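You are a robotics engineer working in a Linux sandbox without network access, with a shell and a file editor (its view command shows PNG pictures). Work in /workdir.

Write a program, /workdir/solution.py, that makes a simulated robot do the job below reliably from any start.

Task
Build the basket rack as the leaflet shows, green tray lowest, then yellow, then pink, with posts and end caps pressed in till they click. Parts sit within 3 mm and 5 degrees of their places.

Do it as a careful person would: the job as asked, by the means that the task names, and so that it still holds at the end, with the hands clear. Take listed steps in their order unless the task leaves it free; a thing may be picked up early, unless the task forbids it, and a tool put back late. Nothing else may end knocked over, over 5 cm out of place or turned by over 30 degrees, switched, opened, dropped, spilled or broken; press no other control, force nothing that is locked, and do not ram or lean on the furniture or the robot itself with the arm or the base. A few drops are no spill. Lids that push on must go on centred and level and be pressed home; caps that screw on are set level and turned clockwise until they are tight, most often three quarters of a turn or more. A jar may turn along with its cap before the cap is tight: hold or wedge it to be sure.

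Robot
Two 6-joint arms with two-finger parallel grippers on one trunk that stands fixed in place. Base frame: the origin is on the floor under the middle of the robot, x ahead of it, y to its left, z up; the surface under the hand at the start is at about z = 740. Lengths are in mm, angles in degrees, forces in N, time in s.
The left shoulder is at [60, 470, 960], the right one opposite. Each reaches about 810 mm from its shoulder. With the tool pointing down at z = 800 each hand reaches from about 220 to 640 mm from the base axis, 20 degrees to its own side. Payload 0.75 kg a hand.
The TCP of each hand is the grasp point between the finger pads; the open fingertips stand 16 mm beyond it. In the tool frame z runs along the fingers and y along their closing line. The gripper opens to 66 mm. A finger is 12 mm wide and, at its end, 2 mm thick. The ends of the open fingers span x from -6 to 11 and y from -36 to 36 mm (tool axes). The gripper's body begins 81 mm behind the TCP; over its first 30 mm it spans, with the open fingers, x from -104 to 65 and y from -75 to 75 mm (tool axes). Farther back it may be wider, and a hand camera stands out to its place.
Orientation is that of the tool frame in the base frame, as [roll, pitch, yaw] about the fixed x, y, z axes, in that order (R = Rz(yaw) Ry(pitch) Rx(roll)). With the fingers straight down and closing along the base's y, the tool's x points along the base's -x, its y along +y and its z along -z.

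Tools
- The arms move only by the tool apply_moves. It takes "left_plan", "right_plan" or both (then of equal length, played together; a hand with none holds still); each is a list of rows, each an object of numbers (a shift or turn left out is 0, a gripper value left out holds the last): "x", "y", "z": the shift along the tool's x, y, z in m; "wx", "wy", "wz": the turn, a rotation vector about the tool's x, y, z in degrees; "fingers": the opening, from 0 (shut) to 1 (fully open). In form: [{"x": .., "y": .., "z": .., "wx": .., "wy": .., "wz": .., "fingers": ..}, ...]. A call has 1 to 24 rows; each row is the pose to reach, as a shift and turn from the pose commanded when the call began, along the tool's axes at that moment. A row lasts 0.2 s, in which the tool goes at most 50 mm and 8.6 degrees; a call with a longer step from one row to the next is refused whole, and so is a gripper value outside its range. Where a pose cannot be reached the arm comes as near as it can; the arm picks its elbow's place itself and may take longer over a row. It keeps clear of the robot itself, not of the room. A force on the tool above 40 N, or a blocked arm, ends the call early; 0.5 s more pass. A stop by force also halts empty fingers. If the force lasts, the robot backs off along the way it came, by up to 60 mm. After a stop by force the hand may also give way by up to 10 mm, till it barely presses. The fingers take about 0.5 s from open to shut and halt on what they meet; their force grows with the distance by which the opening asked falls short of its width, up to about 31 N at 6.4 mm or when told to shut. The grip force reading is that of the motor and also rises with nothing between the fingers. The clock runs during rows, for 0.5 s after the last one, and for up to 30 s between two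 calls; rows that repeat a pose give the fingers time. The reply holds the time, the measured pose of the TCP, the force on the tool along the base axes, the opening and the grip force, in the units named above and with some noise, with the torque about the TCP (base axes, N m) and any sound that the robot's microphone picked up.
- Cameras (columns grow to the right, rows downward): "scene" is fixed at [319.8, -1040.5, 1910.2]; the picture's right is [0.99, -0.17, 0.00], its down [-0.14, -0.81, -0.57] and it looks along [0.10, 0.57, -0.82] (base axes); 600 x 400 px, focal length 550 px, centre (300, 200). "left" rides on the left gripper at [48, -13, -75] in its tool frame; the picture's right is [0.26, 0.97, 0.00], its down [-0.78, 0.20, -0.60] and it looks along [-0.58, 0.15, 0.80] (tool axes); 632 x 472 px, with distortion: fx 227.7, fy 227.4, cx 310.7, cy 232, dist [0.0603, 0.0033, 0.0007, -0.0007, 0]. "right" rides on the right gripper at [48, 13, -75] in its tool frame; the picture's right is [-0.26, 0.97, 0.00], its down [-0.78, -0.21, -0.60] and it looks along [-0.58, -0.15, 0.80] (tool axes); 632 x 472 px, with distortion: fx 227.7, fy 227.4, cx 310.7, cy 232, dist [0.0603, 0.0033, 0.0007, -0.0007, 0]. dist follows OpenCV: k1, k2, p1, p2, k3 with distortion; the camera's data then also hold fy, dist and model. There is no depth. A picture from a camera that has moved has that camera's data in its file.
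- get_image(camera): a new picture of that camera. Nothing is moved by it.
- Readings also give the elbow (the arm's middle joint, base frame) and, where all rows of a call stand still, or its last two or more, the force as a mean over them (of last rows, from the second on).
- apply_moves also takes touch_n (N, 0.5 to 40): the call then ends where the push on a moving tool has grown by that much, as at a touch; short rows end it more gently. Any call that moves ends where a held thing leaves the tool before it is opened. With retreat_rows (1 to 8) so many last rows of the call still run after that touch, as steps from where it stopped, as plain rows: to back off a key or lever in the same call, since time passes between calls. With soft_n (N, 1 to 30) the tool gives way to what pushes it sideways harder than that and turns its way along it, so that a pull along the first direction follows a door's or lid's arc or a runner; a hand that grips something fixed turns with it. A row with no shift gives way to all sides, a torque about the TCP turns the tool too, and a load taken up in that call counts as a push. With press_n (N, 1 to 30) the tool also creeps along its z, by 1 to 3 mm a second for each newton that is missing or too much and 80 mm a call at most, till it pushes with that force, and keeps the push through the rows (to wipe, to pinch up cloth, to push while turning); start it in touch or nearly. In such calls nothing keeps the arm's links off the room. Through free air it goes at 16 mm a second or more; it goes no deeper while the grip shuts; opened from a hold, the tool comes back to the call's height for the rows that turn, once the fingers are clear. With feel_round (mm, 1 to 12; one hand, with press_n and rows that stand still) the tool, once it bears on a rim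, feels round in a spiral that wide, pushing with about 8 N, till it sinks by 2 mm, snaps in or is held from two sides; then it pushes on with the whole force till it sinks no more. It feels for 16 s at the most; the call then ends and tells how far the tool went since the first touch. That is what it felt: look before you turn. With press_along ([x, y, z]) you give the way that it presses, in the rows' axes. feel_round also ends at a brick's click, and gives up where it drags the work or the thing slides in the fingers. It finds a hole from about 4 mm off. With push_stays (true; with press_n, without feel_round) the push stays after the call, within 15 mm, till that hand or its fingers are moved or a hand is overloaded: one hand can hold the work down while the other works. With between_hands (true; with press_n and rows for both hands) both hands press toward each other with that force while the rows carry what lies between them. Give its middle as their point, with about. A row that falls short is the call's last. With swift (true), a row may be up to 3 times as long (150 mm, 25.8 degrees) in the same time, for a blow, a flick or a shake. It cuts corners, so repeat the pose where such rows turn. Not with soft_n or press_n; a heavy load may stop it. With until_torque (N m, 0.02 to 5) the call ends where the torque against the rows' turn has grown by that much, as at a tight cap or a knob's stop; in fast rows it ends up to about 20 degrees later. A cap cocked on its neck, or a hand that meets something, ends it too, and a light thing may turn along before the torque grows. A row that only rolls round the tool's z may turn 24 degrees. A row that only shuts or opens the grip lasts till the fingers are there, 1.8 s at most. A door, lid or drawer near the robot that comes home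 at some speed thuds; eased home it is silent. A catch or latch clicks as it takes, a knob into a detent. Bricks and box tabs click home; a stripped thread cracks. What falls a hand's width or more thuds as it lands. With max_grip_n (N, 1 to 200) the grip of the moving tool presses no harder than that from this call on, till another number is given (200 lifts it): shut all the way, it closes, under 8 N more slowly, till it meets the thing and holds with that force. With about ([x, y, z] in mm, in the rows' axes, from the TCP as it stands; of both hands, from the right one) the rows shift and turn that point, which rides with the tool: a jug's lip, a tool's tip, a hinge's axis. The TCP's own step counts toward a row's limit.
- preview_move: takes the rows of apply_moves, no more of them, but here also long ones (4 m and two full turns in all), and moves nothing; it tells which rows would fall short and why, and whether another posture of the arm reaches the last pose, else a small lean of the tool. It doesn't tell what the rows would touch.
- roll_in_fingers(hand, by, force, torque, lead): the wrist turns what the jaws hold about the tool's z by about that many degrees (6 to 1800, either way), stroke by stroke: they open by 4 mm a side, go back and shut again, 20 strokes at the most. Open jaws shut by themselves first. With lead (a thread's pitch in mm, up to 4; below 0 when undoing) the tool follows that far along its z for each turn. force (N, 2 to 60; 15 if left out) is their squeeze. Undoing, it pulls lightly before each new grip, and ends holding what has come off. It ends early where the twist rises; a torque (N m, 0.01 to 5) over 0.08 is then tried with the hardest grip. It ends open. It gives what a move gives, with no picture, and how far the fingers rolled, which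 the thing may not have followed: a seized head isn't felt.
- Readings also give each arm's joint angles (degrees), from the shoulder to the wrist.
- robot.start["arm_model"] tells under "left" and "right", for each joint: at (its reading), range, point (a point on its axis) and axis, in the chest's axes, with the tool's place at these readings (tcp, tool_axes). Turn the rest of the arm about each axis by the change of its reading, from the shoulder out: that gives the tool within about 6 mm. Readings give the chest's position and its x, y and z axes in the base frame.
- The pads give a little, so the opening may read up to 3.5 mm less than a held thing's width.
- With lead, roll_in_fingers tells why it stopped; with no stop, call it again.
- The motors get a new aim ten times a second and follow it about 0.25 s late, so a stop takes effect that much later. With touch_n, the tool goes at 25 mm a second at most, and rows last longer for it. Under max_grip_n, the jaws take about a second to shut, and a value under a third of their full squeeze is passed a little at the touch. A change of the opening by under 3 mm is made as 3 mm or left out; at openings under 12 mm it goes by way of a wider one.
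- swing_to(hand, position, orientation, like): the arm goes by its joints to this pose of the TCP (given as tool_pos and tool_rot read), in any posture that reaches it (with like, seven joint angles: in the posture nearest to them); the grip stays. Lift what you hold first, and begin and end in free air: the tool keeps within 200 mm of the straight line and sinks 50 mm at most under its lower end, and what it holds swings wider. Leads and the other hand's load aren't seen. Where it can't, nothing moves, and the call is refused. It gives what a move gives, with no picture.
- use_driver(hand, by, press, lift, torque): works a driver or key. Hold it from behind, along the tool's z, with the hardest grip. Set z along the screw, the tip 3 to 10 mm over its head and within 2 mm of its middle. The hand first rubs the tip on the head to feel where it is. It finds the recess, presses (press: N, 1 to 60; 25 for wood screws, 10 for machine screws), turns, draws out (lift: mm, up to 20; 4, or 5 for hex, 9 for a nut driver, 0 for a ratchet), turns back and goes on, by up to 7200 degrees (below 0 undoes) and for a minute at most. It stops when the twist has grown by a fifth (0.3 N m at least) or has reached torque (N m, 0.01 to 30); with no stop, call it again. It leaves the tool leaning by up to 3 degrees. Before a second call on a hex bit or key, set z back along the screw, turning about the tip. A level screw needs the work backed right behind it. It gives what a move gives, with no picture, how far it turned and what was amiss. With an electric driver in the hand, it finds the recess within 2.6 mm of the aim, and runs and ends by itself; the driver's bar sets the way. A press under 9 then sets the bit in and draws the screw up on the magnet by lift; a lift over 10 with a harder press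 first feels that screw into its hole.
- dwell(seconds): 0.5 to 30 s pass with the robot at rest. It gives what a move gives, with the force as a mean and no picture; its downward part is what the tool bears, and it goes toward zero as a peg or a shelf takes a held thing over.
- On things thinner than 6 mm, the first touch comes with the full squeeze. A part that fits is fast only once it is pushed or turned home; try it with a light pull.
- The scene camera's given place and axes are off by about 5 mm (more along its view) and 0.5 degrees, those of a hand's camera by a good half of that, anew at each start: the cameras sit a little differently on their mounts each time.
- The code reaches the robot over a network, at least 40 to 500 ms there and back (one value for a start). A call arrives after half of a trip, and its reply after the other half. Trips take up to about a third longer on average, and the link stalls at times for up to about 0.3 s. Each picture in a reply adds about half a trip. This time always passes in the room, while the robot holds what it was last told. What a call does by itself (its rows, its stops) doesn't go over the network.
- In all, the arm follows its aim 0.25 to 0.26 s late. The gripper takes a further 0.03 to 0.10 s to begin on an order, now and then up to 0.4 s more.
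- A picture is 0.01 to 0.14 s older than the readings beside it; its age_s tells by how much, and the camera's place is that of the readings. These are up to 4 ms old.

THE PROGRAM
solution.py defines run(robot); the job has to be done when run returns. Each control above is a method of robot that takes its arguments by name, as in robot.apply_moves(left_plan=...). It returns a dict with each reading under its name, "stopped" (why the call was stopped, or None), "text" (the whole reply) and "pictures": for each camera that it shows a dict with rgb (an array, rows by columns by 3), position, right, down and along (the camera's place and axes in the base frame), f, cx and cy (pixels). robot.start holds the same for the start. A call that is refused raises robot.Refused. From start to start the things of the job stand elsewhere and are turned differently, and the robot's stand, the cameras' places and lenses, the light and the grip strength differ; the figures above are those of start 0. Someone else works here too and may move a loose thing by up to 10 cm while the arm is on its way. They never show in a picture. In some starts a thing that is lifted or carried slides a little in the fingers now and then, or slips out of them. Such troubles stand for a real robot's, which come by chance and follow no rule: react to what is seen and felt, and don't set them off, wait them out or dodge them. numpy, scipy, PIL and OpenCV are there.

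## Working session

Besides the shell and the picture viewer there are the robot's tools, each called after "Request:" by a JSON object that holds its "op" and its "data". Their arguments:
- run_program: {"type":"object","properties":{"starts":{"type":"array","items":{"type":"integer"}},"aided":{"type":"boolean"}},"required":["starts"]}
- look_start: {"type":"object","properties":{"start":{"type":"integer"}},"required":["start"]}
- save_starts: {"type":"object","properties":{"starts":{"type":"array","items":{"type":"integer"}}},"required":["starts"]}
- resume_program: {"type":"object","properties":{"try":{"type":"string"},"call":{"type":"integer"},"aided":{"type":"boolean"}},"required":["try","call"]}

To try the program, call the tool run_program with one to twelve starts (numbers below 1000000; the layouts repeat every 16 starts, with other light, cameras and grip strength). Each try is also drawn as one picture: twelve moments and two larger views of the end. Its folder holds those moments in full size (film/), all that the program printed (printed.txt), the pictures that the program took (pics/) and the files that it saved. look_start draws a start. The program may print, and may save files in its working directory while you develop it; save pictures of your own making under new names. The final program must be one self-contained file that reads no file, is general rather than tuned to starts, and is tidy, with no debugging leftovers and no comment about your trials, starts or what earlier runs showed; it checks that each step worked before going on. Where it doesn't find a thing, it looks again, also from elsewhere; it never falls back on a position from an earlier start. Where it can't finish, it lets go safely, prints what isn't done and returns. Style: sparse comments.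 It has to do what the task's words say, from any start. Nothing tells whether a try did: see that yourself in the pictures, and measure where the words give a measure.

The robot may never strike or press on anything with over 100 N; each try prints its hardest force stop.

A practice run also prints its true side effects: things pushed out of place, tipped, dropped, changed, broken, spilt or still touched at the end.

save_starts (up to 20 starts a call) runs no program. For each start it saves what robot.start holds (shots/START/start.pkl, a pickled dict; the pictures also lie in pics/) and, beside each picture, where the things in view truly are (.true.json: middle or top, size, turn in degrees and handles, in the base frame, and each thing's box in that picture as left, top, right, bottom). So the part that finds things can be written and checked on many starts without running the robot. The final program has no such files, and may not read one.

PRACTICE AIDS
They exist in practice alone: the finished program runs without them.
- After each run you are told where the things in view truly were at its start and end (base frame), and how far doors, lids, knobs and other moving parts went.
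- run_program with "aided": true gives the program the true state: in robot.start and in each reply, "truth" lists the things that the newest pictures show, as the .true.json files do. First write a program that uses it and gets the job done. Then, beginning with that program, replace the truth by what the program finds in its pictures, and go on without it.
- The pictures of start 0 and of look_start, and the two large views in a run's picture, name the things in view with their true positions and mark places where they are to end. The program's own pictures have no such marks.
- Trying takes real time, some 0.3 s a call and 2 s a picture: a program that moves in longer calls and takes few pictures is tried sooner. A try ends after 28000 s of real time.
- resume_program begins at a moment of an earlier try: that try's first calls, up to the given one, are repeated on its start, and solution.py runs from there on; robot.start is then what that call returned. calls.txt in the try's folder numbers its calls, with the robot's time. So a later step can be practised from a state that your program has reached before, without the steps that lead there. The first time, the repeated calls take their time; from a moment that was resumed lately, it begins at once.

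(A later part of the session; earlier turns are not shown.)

View /workdir/v/scenes2.png

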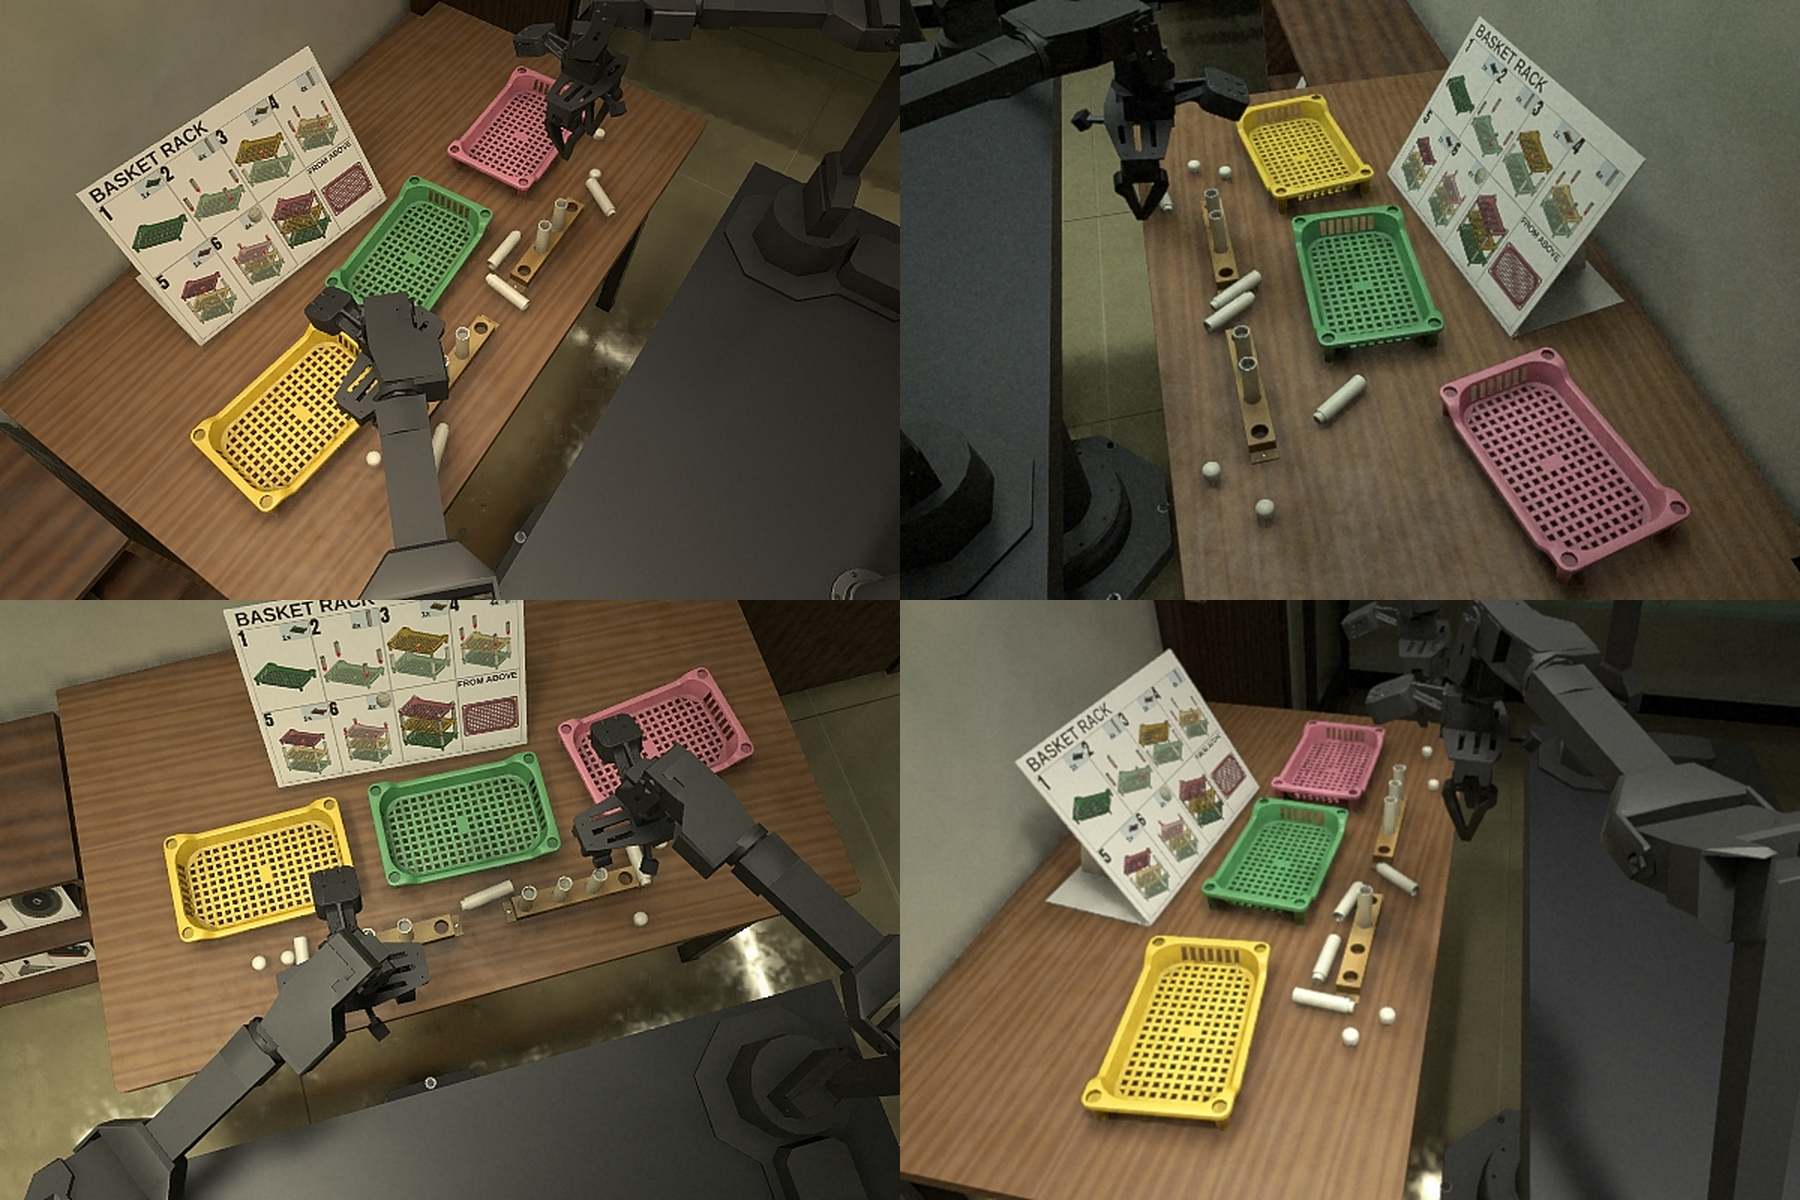

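View /workdir/v/scenes3.png

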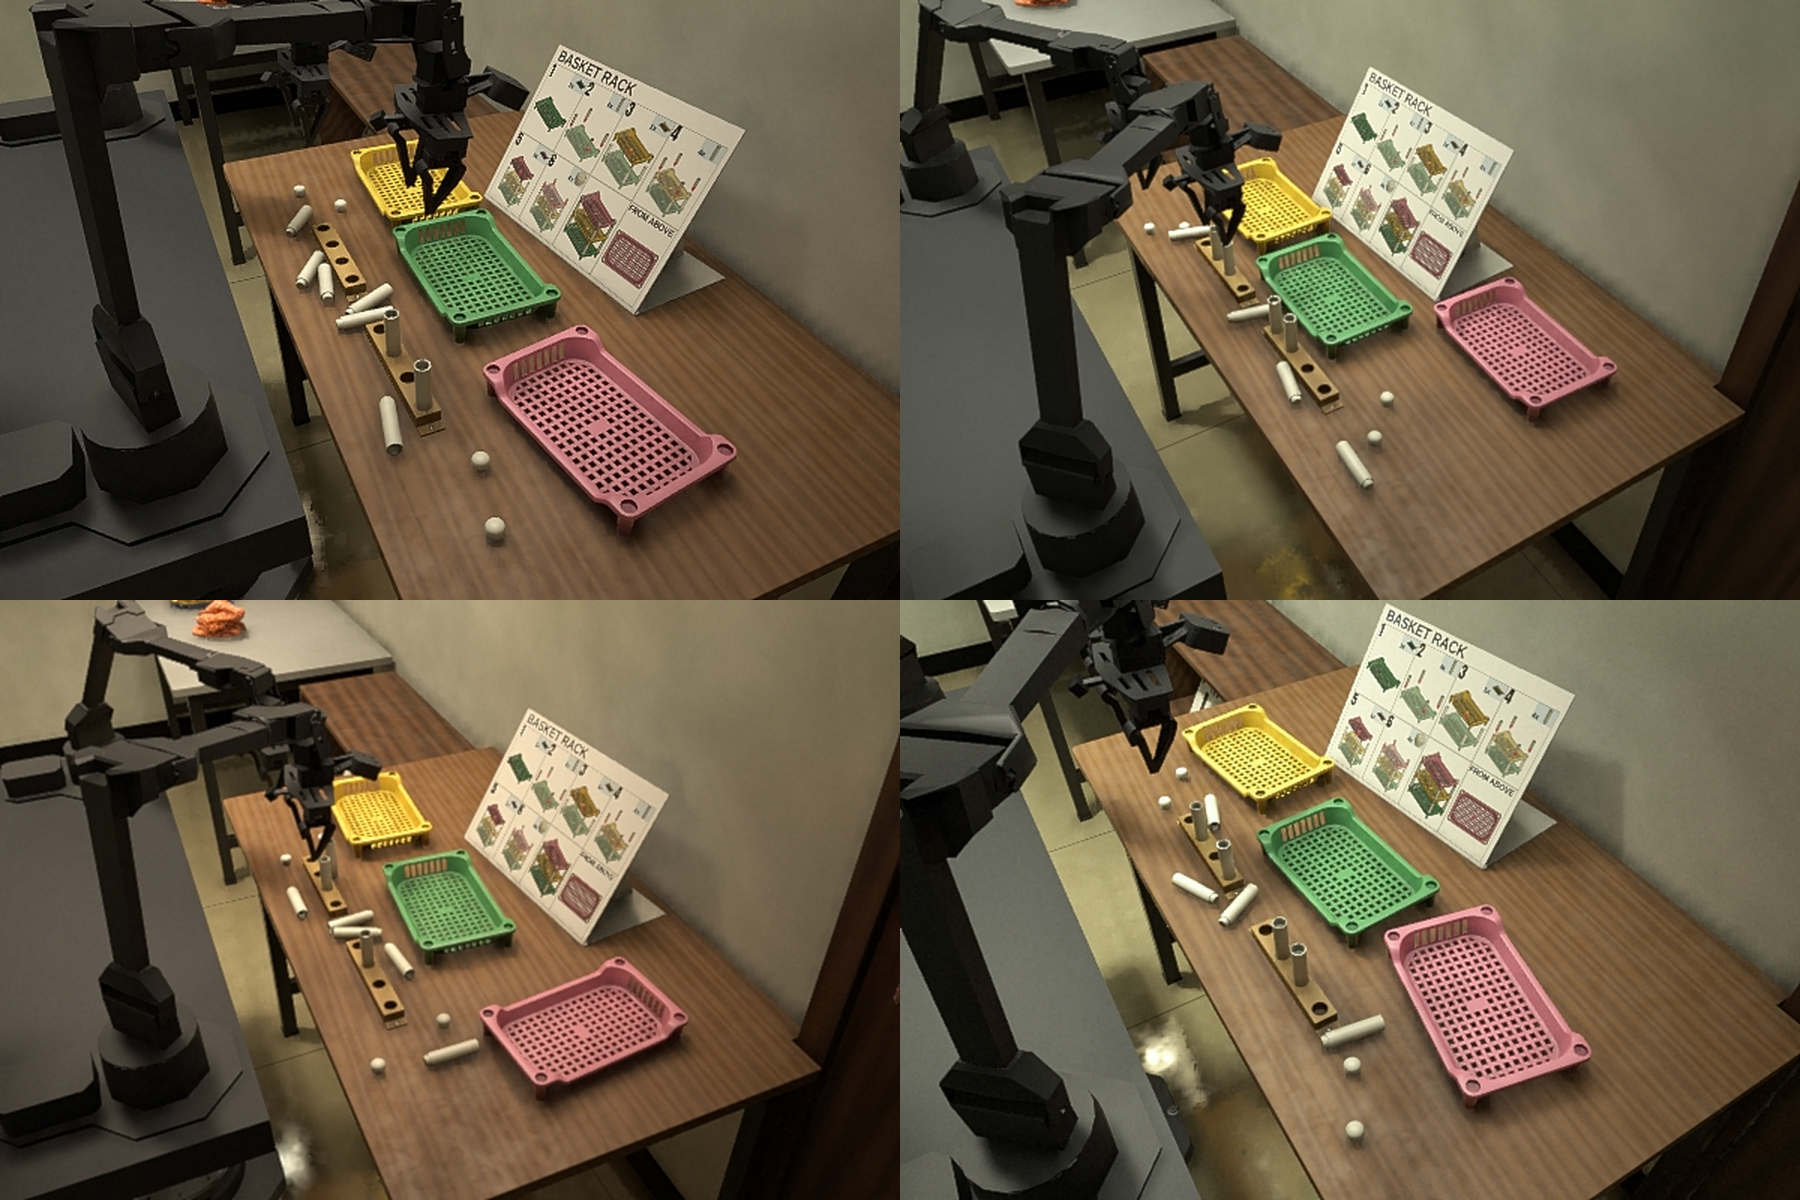

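```bash
cd /workdir; grep -o '{"name": "leaflet"[^}]*}' shots/*/pics/*.true.json | head; mkdir -p dev; cat > dev/lib0.py <<'EOF'
import numpy as np, cv2, pickle, time
from scipy.spatial.transform import Rotation as Rot

def rpy(a): return Rot.from_euler('xyz', a, degrees=True).as_matrix()
def to_rpy(R): return Rot.from_matrix(R).as_euler('xyz', degrees=True)
def rv(v): return Rot.from_rotvec(np.asarray(v,float), degrees=True).as_matrix()
def to_rv(R): return Rot.from_matrix(R).as_rotvec(degrees=True)
def unit(v): v=np.asarray(v,float); return v/np.linalg.norm(v)
DOWN=np.diag([-1.,1,-1])
def toolR(az, lean=0, roll=0):
    return rv([0,0,az])@rv([0,-lean,0])@DOWN@rv([0,0,roll])

class Bot:
    def __init__(s, robot):
        s.r=robot; s.last=robot.start; s.log=[]
        s.cmd={h:s.pose(h) for h in ('left','right')}
    def pose(s,h):
        return np.array(s.last[h+'_tool_pos'],float), rpy(s.last[h+'_tool_rot'])
    def call(s,name,**kw):
        t=time.time()
        r=getattr(s.r,name)(**kw)
        if 'left_tool_pos' in r: s.last=r
        s.log.append((name,kw,r,{h:(c[0].copy(),c[1].copy()) for h,c in s.cmd.items()}))
        return r
    def rows(s,h,p,R,step=30,turn=7,hold=0,fingers=None):
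        p0,R0=s.cmd[h]
        d=R0.T@(np.asarray(p,float)-p0); w=to_rv(R0.T@R)
        n=int(max(1,np.ceil(np.linalg.norm(d)/step),np.ceil(np.linalg.norm(w)/turn)))
        rows=[]
        for i in list(range(1,n+1))+[n]*hold:
            a=d*i/n/1000; b=w*i/n
            rows.append(dict(x=a[0],y=a[1],z=a[2],wx=b[0],wy=b[1],wz=b[2]))
            if fingers is not None: rows[-1]['fingers']=fingers
        return [{k:float(v) for k,v in r.items()} for r in rows]
    def go(s,h,p,R=None,step=30,turn=7,hold=0,fingers=None,**kw):
        if R is None: R=s.cmd[h][1]
        rows=s.rows(h,p,R,step,turn,hold,fingers)
        if len(rows)>24:
            p0,R0=s.cmd[h]
            s.go(h,(p0+p)/2,R0@rv(to_rv(R0.T@R)/2),step,turn,0,fingers,**kw)
            return s.go(h,p,R,step,turn,hold,fingers,**kw)
        s.cmd[h]=(np.array(p,float),R)
        return s.call('apply_moves',**{h+'_plan':rows},**kw)
    def swing(s,h,p,R,**kw):
        s.cmd[h]=(np.array(p,float),R)
        return s.call('swing_to',hand=h,position=[float(x) for x in p],orientation=[float(x) for x in to_rpy(R)],**kw)
    def pic(s,c):
        return s.call('get_image',camera=c)
    def err(s,h):
        p,R=s.pose(h); return np.round(p-s.cmd[h][0],1), np.round(to_rv(R@s.cmd[h][1].T),1)
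    def save(s):
        pickle.dump(s.log,open('log.pkl','wb'))
EOF
cat > dev/e1.py <<'EOF'
def run(robot):
    b=Bot(robot)
    print([x for x in dir(robot) if not x.startswith('_')])
    print(robot.start.keys())
    r=b.go('right',[480,-300,1000],toolR(20,0)); print(r['text'],r.keys(),r['pictures'].keys(),b.err('right'))
    r=b.pic('right'); print(r['text'],r.keys(),r['pictures'].keys())
    for p,R in [([620,-250,1000],toolR(20,25)),([700,-220,960],toolR(15,30)),([720,-170,960],toolR(15,30)),([720,-280,960],toolR(10,30)),([720,-280,880],toolR(10,25)),([720,-170,880],toolR(15,30)),
                ([560,-300,900],toolR(10,0)),([540,-300,900],toolR(10,-20)),([500,-420,850],toolR(0,0)),([430,-480,850],toolR(0,-20)),([380,-545,790],toolR(0,0)),([335,-630,800],toolR(0,0)),([320,-630,790],toolR(0,30)),([400,-400,900],toolR(0,0))]:
        r=b.go('right',p,R); print(r['stopped'],r['time_s'],b.err('right'),r['right_force'],r['right_joint angles'])
        b.pic('right')
    b.save()
EOF
cat dev/lib0.py dev/e1.py > solution.py
```

```text
shots/1/pics/000_left.true.json:{"name": "leaflet", "centre": [786.0, -278.0, 873.0], "size": [420.0, 193.0, 265.0], "yaw": -99.0, "tilt": 0, "foot_top_z": [740.0, 1005.0], "box": [35, 268, 227, 486]}
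shots/1/pics/000_right.true.json:{"name": "leaflet", "centre": [786.0, -278.0, 873.0], "size": [420.0, 193.0, 265.0], "yaw": -99.0, "tilt": 0, "foot_top_z": [740.0, 1005.0], "box": [292, 260, 573, 490]}
shots/1/pics/000_scene.true.json:{"name": "leaflet", "centre": [786.0, -278.0, 873.0], "size": [420.0, 193.0, 265.0], "yaw": -99.0, "tilt": 0, "foot_top_z": [740.0, 1005.0], "box": [349, 0, 564, 215]}
shots/3/pics/000_left.true.json:{"name": "leaflet", "centre": [806.0, -248.0, 873.0], "size": [420.0, 193.0, 265.0], "yaw": -97.0, "tilt": 0, "foot_top_z": [740.0, 1005.0], "box": [-5, 269, 219, 497]}
shots/3/pics/000_right.true.json:{"name": "leaflet", "centre": [806.0, -248.0, 873.0], "size": [420.0, 193.0, 265.0], "yaw": -97.0, "tilt": 0, "foot_top_z": [740.0, 1005.0], "box": [293, 226, 550, 420]}
shots/3/pics/000_scene.true.json:{"name": "leaflet", "centre": [806.0, -248.0, 873.0], "size": [420.0, 193.0, 265.0], "yaw": -97.0, "tilt": 0, "foot_top_z": [740.0, 1005.0], "box": [337, 45, 528, 227]}
```

Request:
{"op": "run_program", "data": {"starts": [0], "aided": true}}

```text
start 0: the program ran to its end; ended at 32 s after 30 calls; force stops 0; side effects: none; picture: runs/002_start0/film.png
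truly, at the start (base frame, mm): basket tray middle [572.0, -160.0, 762.0], turned -90.0 degrees; basket tray middle [585.0, 183.0, 762.0], turned -81.0 degrees; basket tray middle [572.0, -475.0, 762.0], turned -90.0 degrees; rack post middle [361.0, 139.0, 751.0], turned -162.0 degrees; rack post middle [412.0, 17.0, 786.0], turned -90.0 degrees; rack post middle [412.0, -38.0, 786.0], turned -90.0 degrees; rack post middle [457.0, -97.0, 751.0], turned 66.0 degrees; rack post middle [433.0, -171.0, 751.0], turned -63.0 degrees; rack post middle [412.0, -283.0, 786.0], turned -90.0 degrees; rack post middle [412.0, -338.0, 786.0], turned -90.0 degrees; rack post middle [406.0, -545.0, 751.0], turned -138.0 degrees; end cap middle [406.0, 231.0, 750.0], turned -120.0 degrees; end cap middle [446.0, 160.0, 750.0], turned 107.0 degrees; end cap middle [393.0, -447.0, 750.0], turned -100.0 degrees; end cap middle [342.0, -630.0, 750.0], turned 91.0 degrees
truly, at the end (base frame, mm): basket tray middle [572.0, -160.0, 762.0], turned -90.0 degrees; basket tray middle [585.0, 183.0, 762.0], turned -81.0 degrees; basket tray middle [572.0, -475.0, 762.0], turned -90.0 degrees; rack post middle [361.0, 139.0, 751.0], turned -162.0 degrees; rack post middle [412.0, 17.0, 786.0], turned -90.0 degrees; rack post middle [412.0, -38.0, 786.0], turned -90.0 degrees; rack post middle [457.0, -97.0, 751.0], turned 66.0 degrees; rack post middle [433.0, -171.0, 751.0], turned -63.0 degrees; rack post middle [412.0, -283.0, 786.0], turned -90.0 degrees; rack post middle [412.0, -338.0, 786.0], turned -90.0 degrees; rack post middle [406.0, -545.0, 751.0], turned -138.0 degrees; end cap middle [406.0, 231.0, 750.0], turned -120.0 degrees; end cap middle [446.0, 160.0, 750.0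], turned 107.0 degrees; end cap middle [393.0, -447.0, 750.0], turned -100.0 degrees; end cap middle [342.0, -630.0, 750.0], turned 91.0 degrees
25.0]
right joints allow a turn about the tool's z of: [170.0, -170.0]
chest position: [-0.1, 0.1, 959.9]
chest axes: [[1.0, 0.0, 0.0], [0.0, 1.0, 0.0], [0.0, 0.0, 1.0]] dict_keys(['stopped', 'text', 'time_s', 'left_tool_pos', 'left_tool_rot', 'left_force', 'left_torque', 'left_gripper_width', 'left_grasp_force', 'left_joint angles', 'left_elbow', 'right_tool_pos', 'right_tool_rot', 'right_force', 'right_torque', 'right_gripper_width', 'right_grasp_force', 'right_joint angles', 'right_elbow', "right joints allow a turn about the tool's z of", 'chest position', 'chest axes', 'truth', 'pictures']) dict_keys([]) (array([-2.3,  0.5, -1.1]), array([ 0.3,  0.4, -0. ]))
taken dict_keys(['stopped', 'text', 'taken', 'truth', 'pictures']) dict_keys(['right'])
None 4.6 (array([-4.3,  3.3, -3.4]), array([0.3, 1.3, 0.2])) [-6.9, -2.3, -2.2] [21.9, 34.2, 0.0, 54.8, 0.0, 67.1, 1.8]
None 6.7 (array([-10.8,  -5.4,   1.4]), array([-0. ,  1.3,  0.6])) [-1.6, -1.0, 0.3] [22.1, 60.9, 0.0, 13.1, -2.8, 77.5, 6.4]
None 8.1 (array([-30.7, -54.9,   0.9]), array([0. , 1.2, 0.6])) [-1.8, -0.9, 1.3] [22.1, 61.1, 0.0, 12.7, -2.8, 77.6, 6.4]
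None 10.2 (array([-31.8, -50.3, -13.4]), array([0.3, 2.4, 0.5])) [9.5, 2.1, 0.5] [12.7, 43.9, 0.0, 48.2, -0.4, 60.1, 2.4]
None 12.0 (array([-32.3, -49.6,   5.5]), array([0.5, 0.9, 0.5])) [0.8, 1.0, 1.5] [12.7, 48.8, 0.0, 49.9, -0.4, 57.1, 2.4]
None 14.0 (array([-37.1, -50.2,  -1.1]), array([0.1, 1.8, 0.8])) [-8.5, -2.1, -0.3] [22.7, 54.3, 0.0, 41.7, -3.3, 55.8, 8.1]
None 16.6 (array([-30.9, -51.3,  -6.6]), array([0.4, 1.4, 0.7])) [4.9, 1.2, -0.4] [13.9, 30.5, 0.0, 77.9, 0.7, 72.8, 2.9]
None 18.3 (array([-32.9, -53.1,   3.6]), array([0.4, 0.8, 0.8])) [-6.1, -1.4, 0.5] [13.9, 40.1, 0.0, 61.5, 1.7, 99.1, 2.9]
None 20.6 (array([-30.6, -51.3,  -2.7]), array([0.8, 1.6, 0.7])) [4.0, -1.0, -2.5] [-0.5, 21.9, 0.0, 102.4, 0.9, 57.3, -1.7]
None 22.6 (array([-29.1, -50.8,   4.7]), array([1.1, 0.3, 0.5])) [-2.6, 0.2, 1.2] [-8.9, 22.5, 0.0, 102.6, -2.2, 75.1, -8.6]
None 24.6 (array([-31.6, -49.7,   0.6]), array([1.4, 1.4, 0.8])) [3.4, -1.0, -1.9] [-23.8, 16.4, 0.0, 126.9, 1.1, 38.6, -25.4]
None 26.5 (array([-30.4, -46.9,  -0.1]), array([1.8, 0.7, 0.6])) [-1.0, 1.3, -1.5] [-40.8, 15.6, 0.0, 125.5, 1.4, 40.7, -42.4]
None 28.7 (array([-25.9, -52.3,   4.7]), array([0.8, 0.4, 1.3])) [-0.1, -1.5, 1.6] [-58.0, 13.0, 0.0, 141.3, 69.8, 27.3, -123.1]
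None 31.7 (array([-35.1, -54.2,   6.6]), array([0.8, 0.5, 0.6])) [-2.6, -0.9, -0.2] [2.4, -1.7, 0.0, 122.9, 1.0, 59.4, 1.2]
```

```bash
cd /workdir; ls runs/002_start0 runs/002_start0/*/; head -c 2500 runs/002_start0/printed.txt; cat runs/002_start0/calls.txt | head; python3 -c "
import pickle
L=pickle.load(open('runs/002_start0/log.pkl','rb'))
print(L[6][2]['text'])
print(L[7][2]['truth'])
"
```

```text
runs/002_start0:
calls.txt
film
film.png
log.pkl
pics
printed.txt
solution.py

runs/002_start0/film/:
00_0s.png
01_7s.png
02_7s.png
03_12s.png
04_12s.png
05_18s.png
06_18s.png
07_25s.png
08_25s.png
09_32s.png
10_32s.png
11_32s.png

runs/002_start0/pics/:
000_left.json
000_left.png
000_right.json
000_right.png
000_scene.json
000_scene.png
002_right.json
002_right.png
004_right.json
004_right.png
007_right.json
007_right.png
009_right.json
009_right.png
011_right.json
011_right.png
014_right.json
014_right.png
016_right.json
016_right.png
018_right.json
018_right.png
021_right.json
021_right.png
023_right.json
023_right.png
025_right.json
025_right.png
028_right.json
028_right.png
030_right.json
030_right.png
032_right.json
032_right.png
035_right.json
035_right.png
['Refused', 'start']
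dict_keys(['stopped', 'text', 'time_s', 'left_tool_pos', 'left_tool_rot', 'left_force', 'left_torque', 'left_gripper_width', 'left_grasp_force', 'left_joint angles', 'left_elbow', 'right_tool_pos', 'right_tool_rot', 'right_force', 'right_torque', 'right_gripper_width', 'right_grasp_force', 'right_joint angles', 'right_elbow', 'chest position', 'chest axes', 'truth', 'pictures', 'arm_model'])
time_s: 2.4
left_tool_pos: [338.6, 100.1, 1003.9]
left_tool_rot: [179.0, -0.8, 179.7]
left_force: [-1.5, 0.2, 0.0]
left_torque: [-0.02, -0.06, 0.01]
left_gripper_width: 66.1
left_grasp_force: 0.1
left_joint angles: [53.0, 22.1, 0.0, 70.2, 0.0, 89.0, 52.7]
left_elbow: [161.1, 336.0, 1216.0]
right_tool_pos: [477.7, -299.5, 998.9]
right_tool_rot: [179.6, -0.3, -160.0]
right_force: [-4.4, -1.3, -0.9]
right_torque: [0.01, -0.05, -0.04]
right_gripper_width: 66.1
right_grasp_force: 0.1
right_joint angles: [22.0, 18.8, 0.0, 76.2, 0.4, 85.3, 2.0]
right_elbow: [202.0, -413.2, 1225.0]
right joints allow a turn about the tool's z of: [170.0, -170.0]
chest position: [-0.1, 0.1, 959.9]
chest axes: [[1.0, 0.0, 0.0], [0.0, 1.0, 0.0], [0.0, 0.0, 1.0]] dict_keys(['stopped', 'text', 'time_s', 'left_tool_pos', 'left_tool_rot', 'left_force', 'left_torque', 'left_gripper_width', 'left_grasp_force', 'left_joint angles', 'left_elbow', 'right_tool_pos', 'right_tool_rot', 'right_force', 'right_torque', 'right_gripper_width', 'right_grasp_force', 'right_joint angles', 'right_elbow', "right joints allow a turn about the tool's z of", 'chest position', 'chest axes', 'truth', 'pictures']) dict_keys([]) (array([-2.3,  0.5, -1.1]), array([ 0.3,  0.4, -0. ]))
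taken dict_keys(['stopped', 'text', 'taken', 'truth', 'pictures']) dict_keys(['right'])
None 4.6 (array([-4.3,  3.3, -3.4]), array([0.3, 1.3, 0.2])) [-6.9, -2.3, -2.2] [21.9, 34.2, 0.0, 54.8, 0.0, 67.1, 1.8]
None 6.7 (array([-10.8,  -5.4,   1.4]), array([-0. ,  1.3,  0.6])) [-1.6, -1.0, 0.3] [22.1, 60.9, 0.0, 13.1, -2.8, 77.5, 6.4]
None 8.1 (array([-30.7, -54.9,   0.9]), array([0. , 1.2, 0.6])) [-1.8, -0.9, 1.3] [22.1, 61.1, 0.0, 12.7, -2.8, 77.6, 6.4]
None 10.2 (array([-31.8, -50.3, -13.4]), array([0.3, 2.4, 0.5])) [9.5, 2.1, 0.5] [12.7, 43.9, 0.0, 48.2, -0.4, 60.1, 2.4]
None 12.0 (array([-32.3, -49.6,   5.5]), array([0.5, 0.9, 0.5])) [0.8, 1.0, 1.5] [12.7, 48.8, 0.0, 49.9, -0.4, 57.1, 2.4]
None 14.0 (array([-37.1, -50.2,  -1.1]), array([0.1, 1.8, 0.8])) [-8.5, -2.1, -0.3] [22.7, 54.3, 0.0, 41.7, -3.3, 55.8, 8.1]
None 16.6 (1 2.4 s apply_moves
2 2.6 s get_image
3 4.6 s apply_moves
4 4.8 s get_image
5 6.7 s apply_moves
6 7.0 s get_image
7 8.1 s apply_moves
8 8.4 s get_image
9 10.2 s apply_moves
10 10.5 s get_image
time_s: 8.1
left_tool_pos: [338.5, 100.1, 1003.9]
left_tool_rot: [179.0, -0.8, 179.7]
left_force: [0.4, 0.6, -0.7]
left_torque: [0.0, -0.03, 0.01]
left_gripper_width: 66.1
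left_grasp_force: 0.1
left_joint angles: [53.0, 22.1, 0.0, 70.2, 0.0, 89.0, 52.7]
left_elbow: [161.1, 336.0, 1216.0]
right_tool_pos: [689.3, -224.9, 960.9]
right_tool_rot: [179.6, 28.8, -164.6]
right_force: [-1.8, -0.9, 1.3]
right_torque: [0.0, -0.07, 0.05]
right_gripper_width: 66.1
right_grasp_force: 0.0
right_joint angles: [22.1, 61.1, 0.0, 12.7, -2.8, 77.6, 6.4]
right_elbow: [330.0, -360.2, 1053.0]
right hand out of reach, approached as far as the arm can: row 1 (row 1: the arm is stretched; short by 26.0 mm and 0.0 degrees)
right joints allow a turn about the tool's z of: [160.0, -180.0]
chest position: [-0.1, 0.1, 959.9]
chest axes: [[1.0, 0.0, 0.0], [0.0, 1.0, 0.0], [0.0, 0.0, 1.0]]
[{'name': 'basket tray', 'centre': [572.0, -160.0, 762.0], 'size': [279.0, 175.0, 44.0], 'yaw': -90.0, 'tilt': 0, 'foot_top_z': [740.0, 784.0]}, {'name': 'basket tray', 'centre': [585.0, 183.0, 762.0], 'size': [279.0, 175.0, 44.0], 'yaw': -81.0, 'tilt': 0, 'foot_top_z': [740.0, 784.0]}, {'name': 'basket tray', 'centre': [572.0, -475.0, 762.0], 'size': [279.0, 175.0, 44.0], 'yaw': -90.0, 'tilt': 0, 'foot_top_z': [740.0, 784.0]}, {'name': 'rack post', 'centre': [361.0, 139.0, 751.0], 'size': [21.0, 21.0, 85.0], 'yaw': -162.0, 'tilt': 90, 'foot_top_z': [740.0, 761.0]}, {'name': 'rack post', 'centre': [412.0, 17.0, 786.0], 'size': [21.0, 21.0, 85.0], 'yaw': -90.0, 'tilt': 0, 'foot_top_z': [744.0, 829.0]}, {'name': 'rack post', 'centre': [412.0, -38.0, 786.0], 'size': [21.0, 21.0, 85.0], 'yaw': -90.0, 'tilt': 0, 'foot_top_z': [744.0, 829.0]}, {'name': 'rack post', 'centre': [457.0, -97.0, 751.0], 'size': [21.0, 21.0, 85.0], 'yaw': 66.0, 'tilt': 90, 'foot_top_z': [740.0, 761.0]}, {'name': 'rack post', 'centre': [433.0, -171.0, 751.0], 'size': [21.0, 21.0, 85.0], 'yaw': -63.0, 'tilt': 90, 'foot_top_z':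 [740.0, 761.0]}, {'name': 'rack post', 'centre': [412.0, -283.0, 786.0], 'size': [21.0, 21.0, 85.0], 'yaw': -90.0, 'tilt': 0, 'foot_top_z': [744.0, 829.0]}, {'name': 'rack post', 'centre': [412.0, -338.0, 786.0], 'size': [21.0, 21.0, 85.0], 'yaw': -90.0, 'tilt': 0, 'foot_top_z': [744.0, 829.0]}, {'name': 'rack post', 'centre': [406.0, -545.0, 751.0], 'size': [21.0, 21.0, 85.0], 'yaw': -138.0, 'tilt': 90, 'foot_top_z': [740.0, 761.0]}, {'name': 'end cap', 'centre': [406.0, 231.0, 750.0], 'size': [22.0, 22.0, 21.0], 'yaw': -120.0, 'tilt': 0, 'foot_top_z': [740.0, 761.0]}, {'name': 'end cap', 'centre': [446.0, 160.0, 750.0], 'size': [22.0, 22.0, 21.0], 'yaw': 107.0, 'tilt': 0, 'foot_top_z': [740.0, 761.0]}, {'name': 'end cap', 'centre': [393.0, -447.0, 750.0], 'size': [22.0, 22.0, 21.0], 'yaw': -100.0, 'tilt': 0, 'foot_top_z': [740.0, 761.0]}, {'name': 'end cap', 'centre': [342.0, -630.0, 750.0], 'size': [22.0, 22.0, 21.0], 'yaw': 91.0, 'tilt': 0, 'foot_top_z': [740.0, 761.0]}, {'name': 'leaflet', 'centre': [827.0, -257.0, 873.0], 'size': [420.0, 193.0, 265.0], 'yaw': -78.0, 'tilt': 0, 'foot_top_z': [740.0, 1005.0]}]
```

View /workdir/runs/002_start0/film.png

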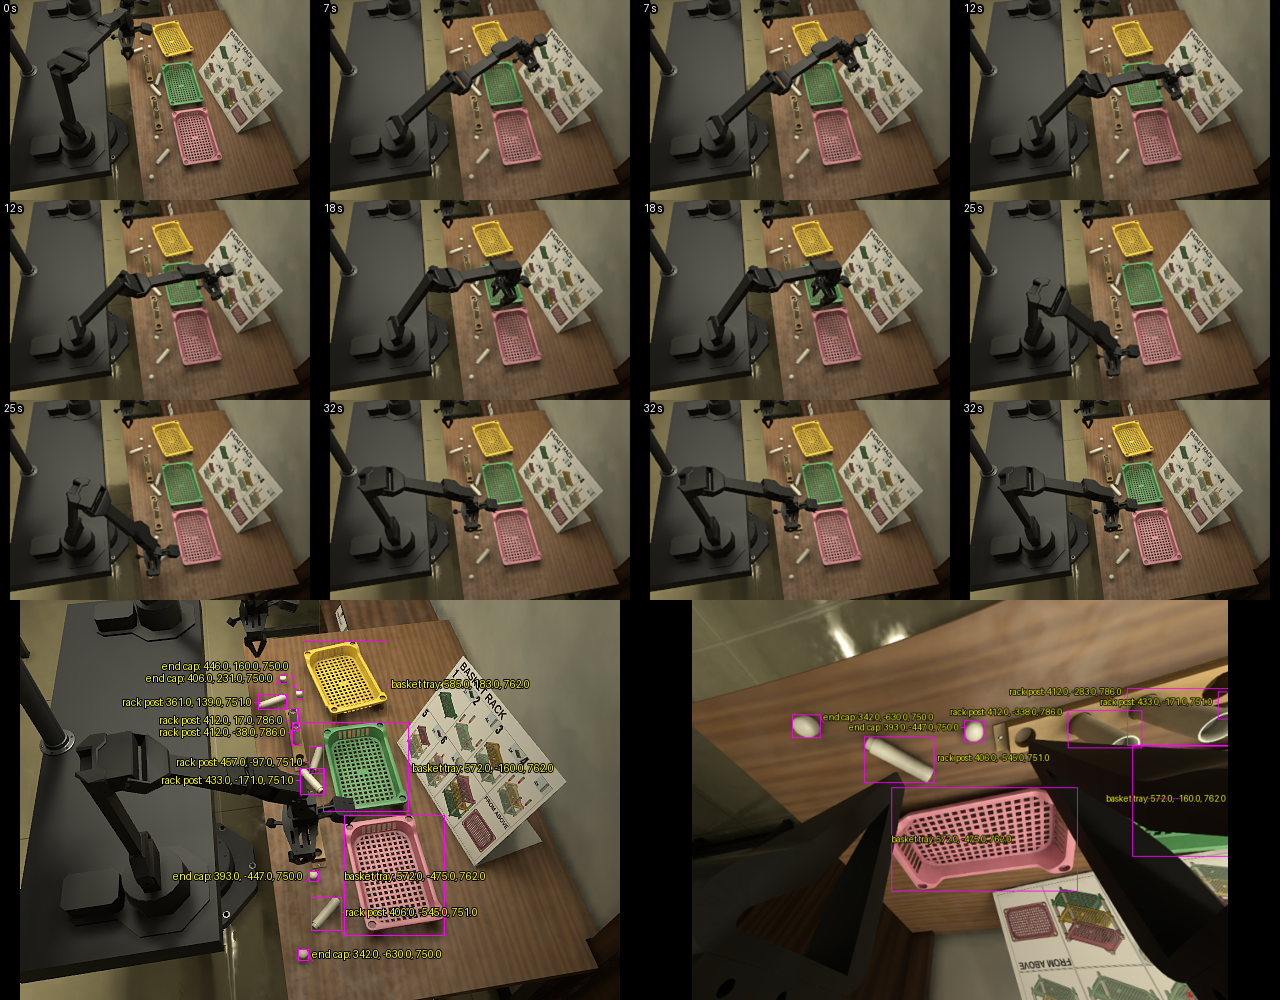

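```bash
cd /workdir; cat > dev/mont.py <<'EOF'
import sys
from PIL import Image, ImageDraw
def mont(files,out,cols=3,scale=1.0,rot=True,crop=None):
    ims=[]
    for f in files:
        im=Image.open(f).convert('RGB') if isinstance(f,str) else Image.fromarray(f)
        if crop: im=im.crop(crop)
        if rot and (not isinstance(f,str) or 'scene' not in f): im=im.rotate(180)
        im=im.resize((int(im.width*scale),int(im.height*scale)),Image.LANCZOS)
        if isinstance(f,str): ImageDraw.Draw(im).text((3,3),f.split('/')[-1],fill=(0,255,255))
        ims.append(im)
    w=max(i.width for i in ims);h=max(i.height for i in ims)
    M=Image.new('RGB',(w*cols,h*((len(ims)+cols-1)//cols)))
    for k,im in enumerate(ims): M.paste(im,((k%cols)*w,(k//cols)*h))
    M.save(out)
if __name__=='__main__':
    mont(sys.argv[4:],sys.argv[1],int(sys.argv[2]),float(sys.argv[3]))
EOF
P=runs/002_start0/pics; python3 dev/mont.py v/a.png 2 1.5 $P/007_right.png $P/011_right.png $P/014_right.png $P/016_right.png;  python3 dev/mont.py v/b.png 3 1 $P/018_right.png $P/021_right.png $P/023_right.png $P/025_right.png $P/028_right.png $P/030_right.png
```

```text
(no output)
```

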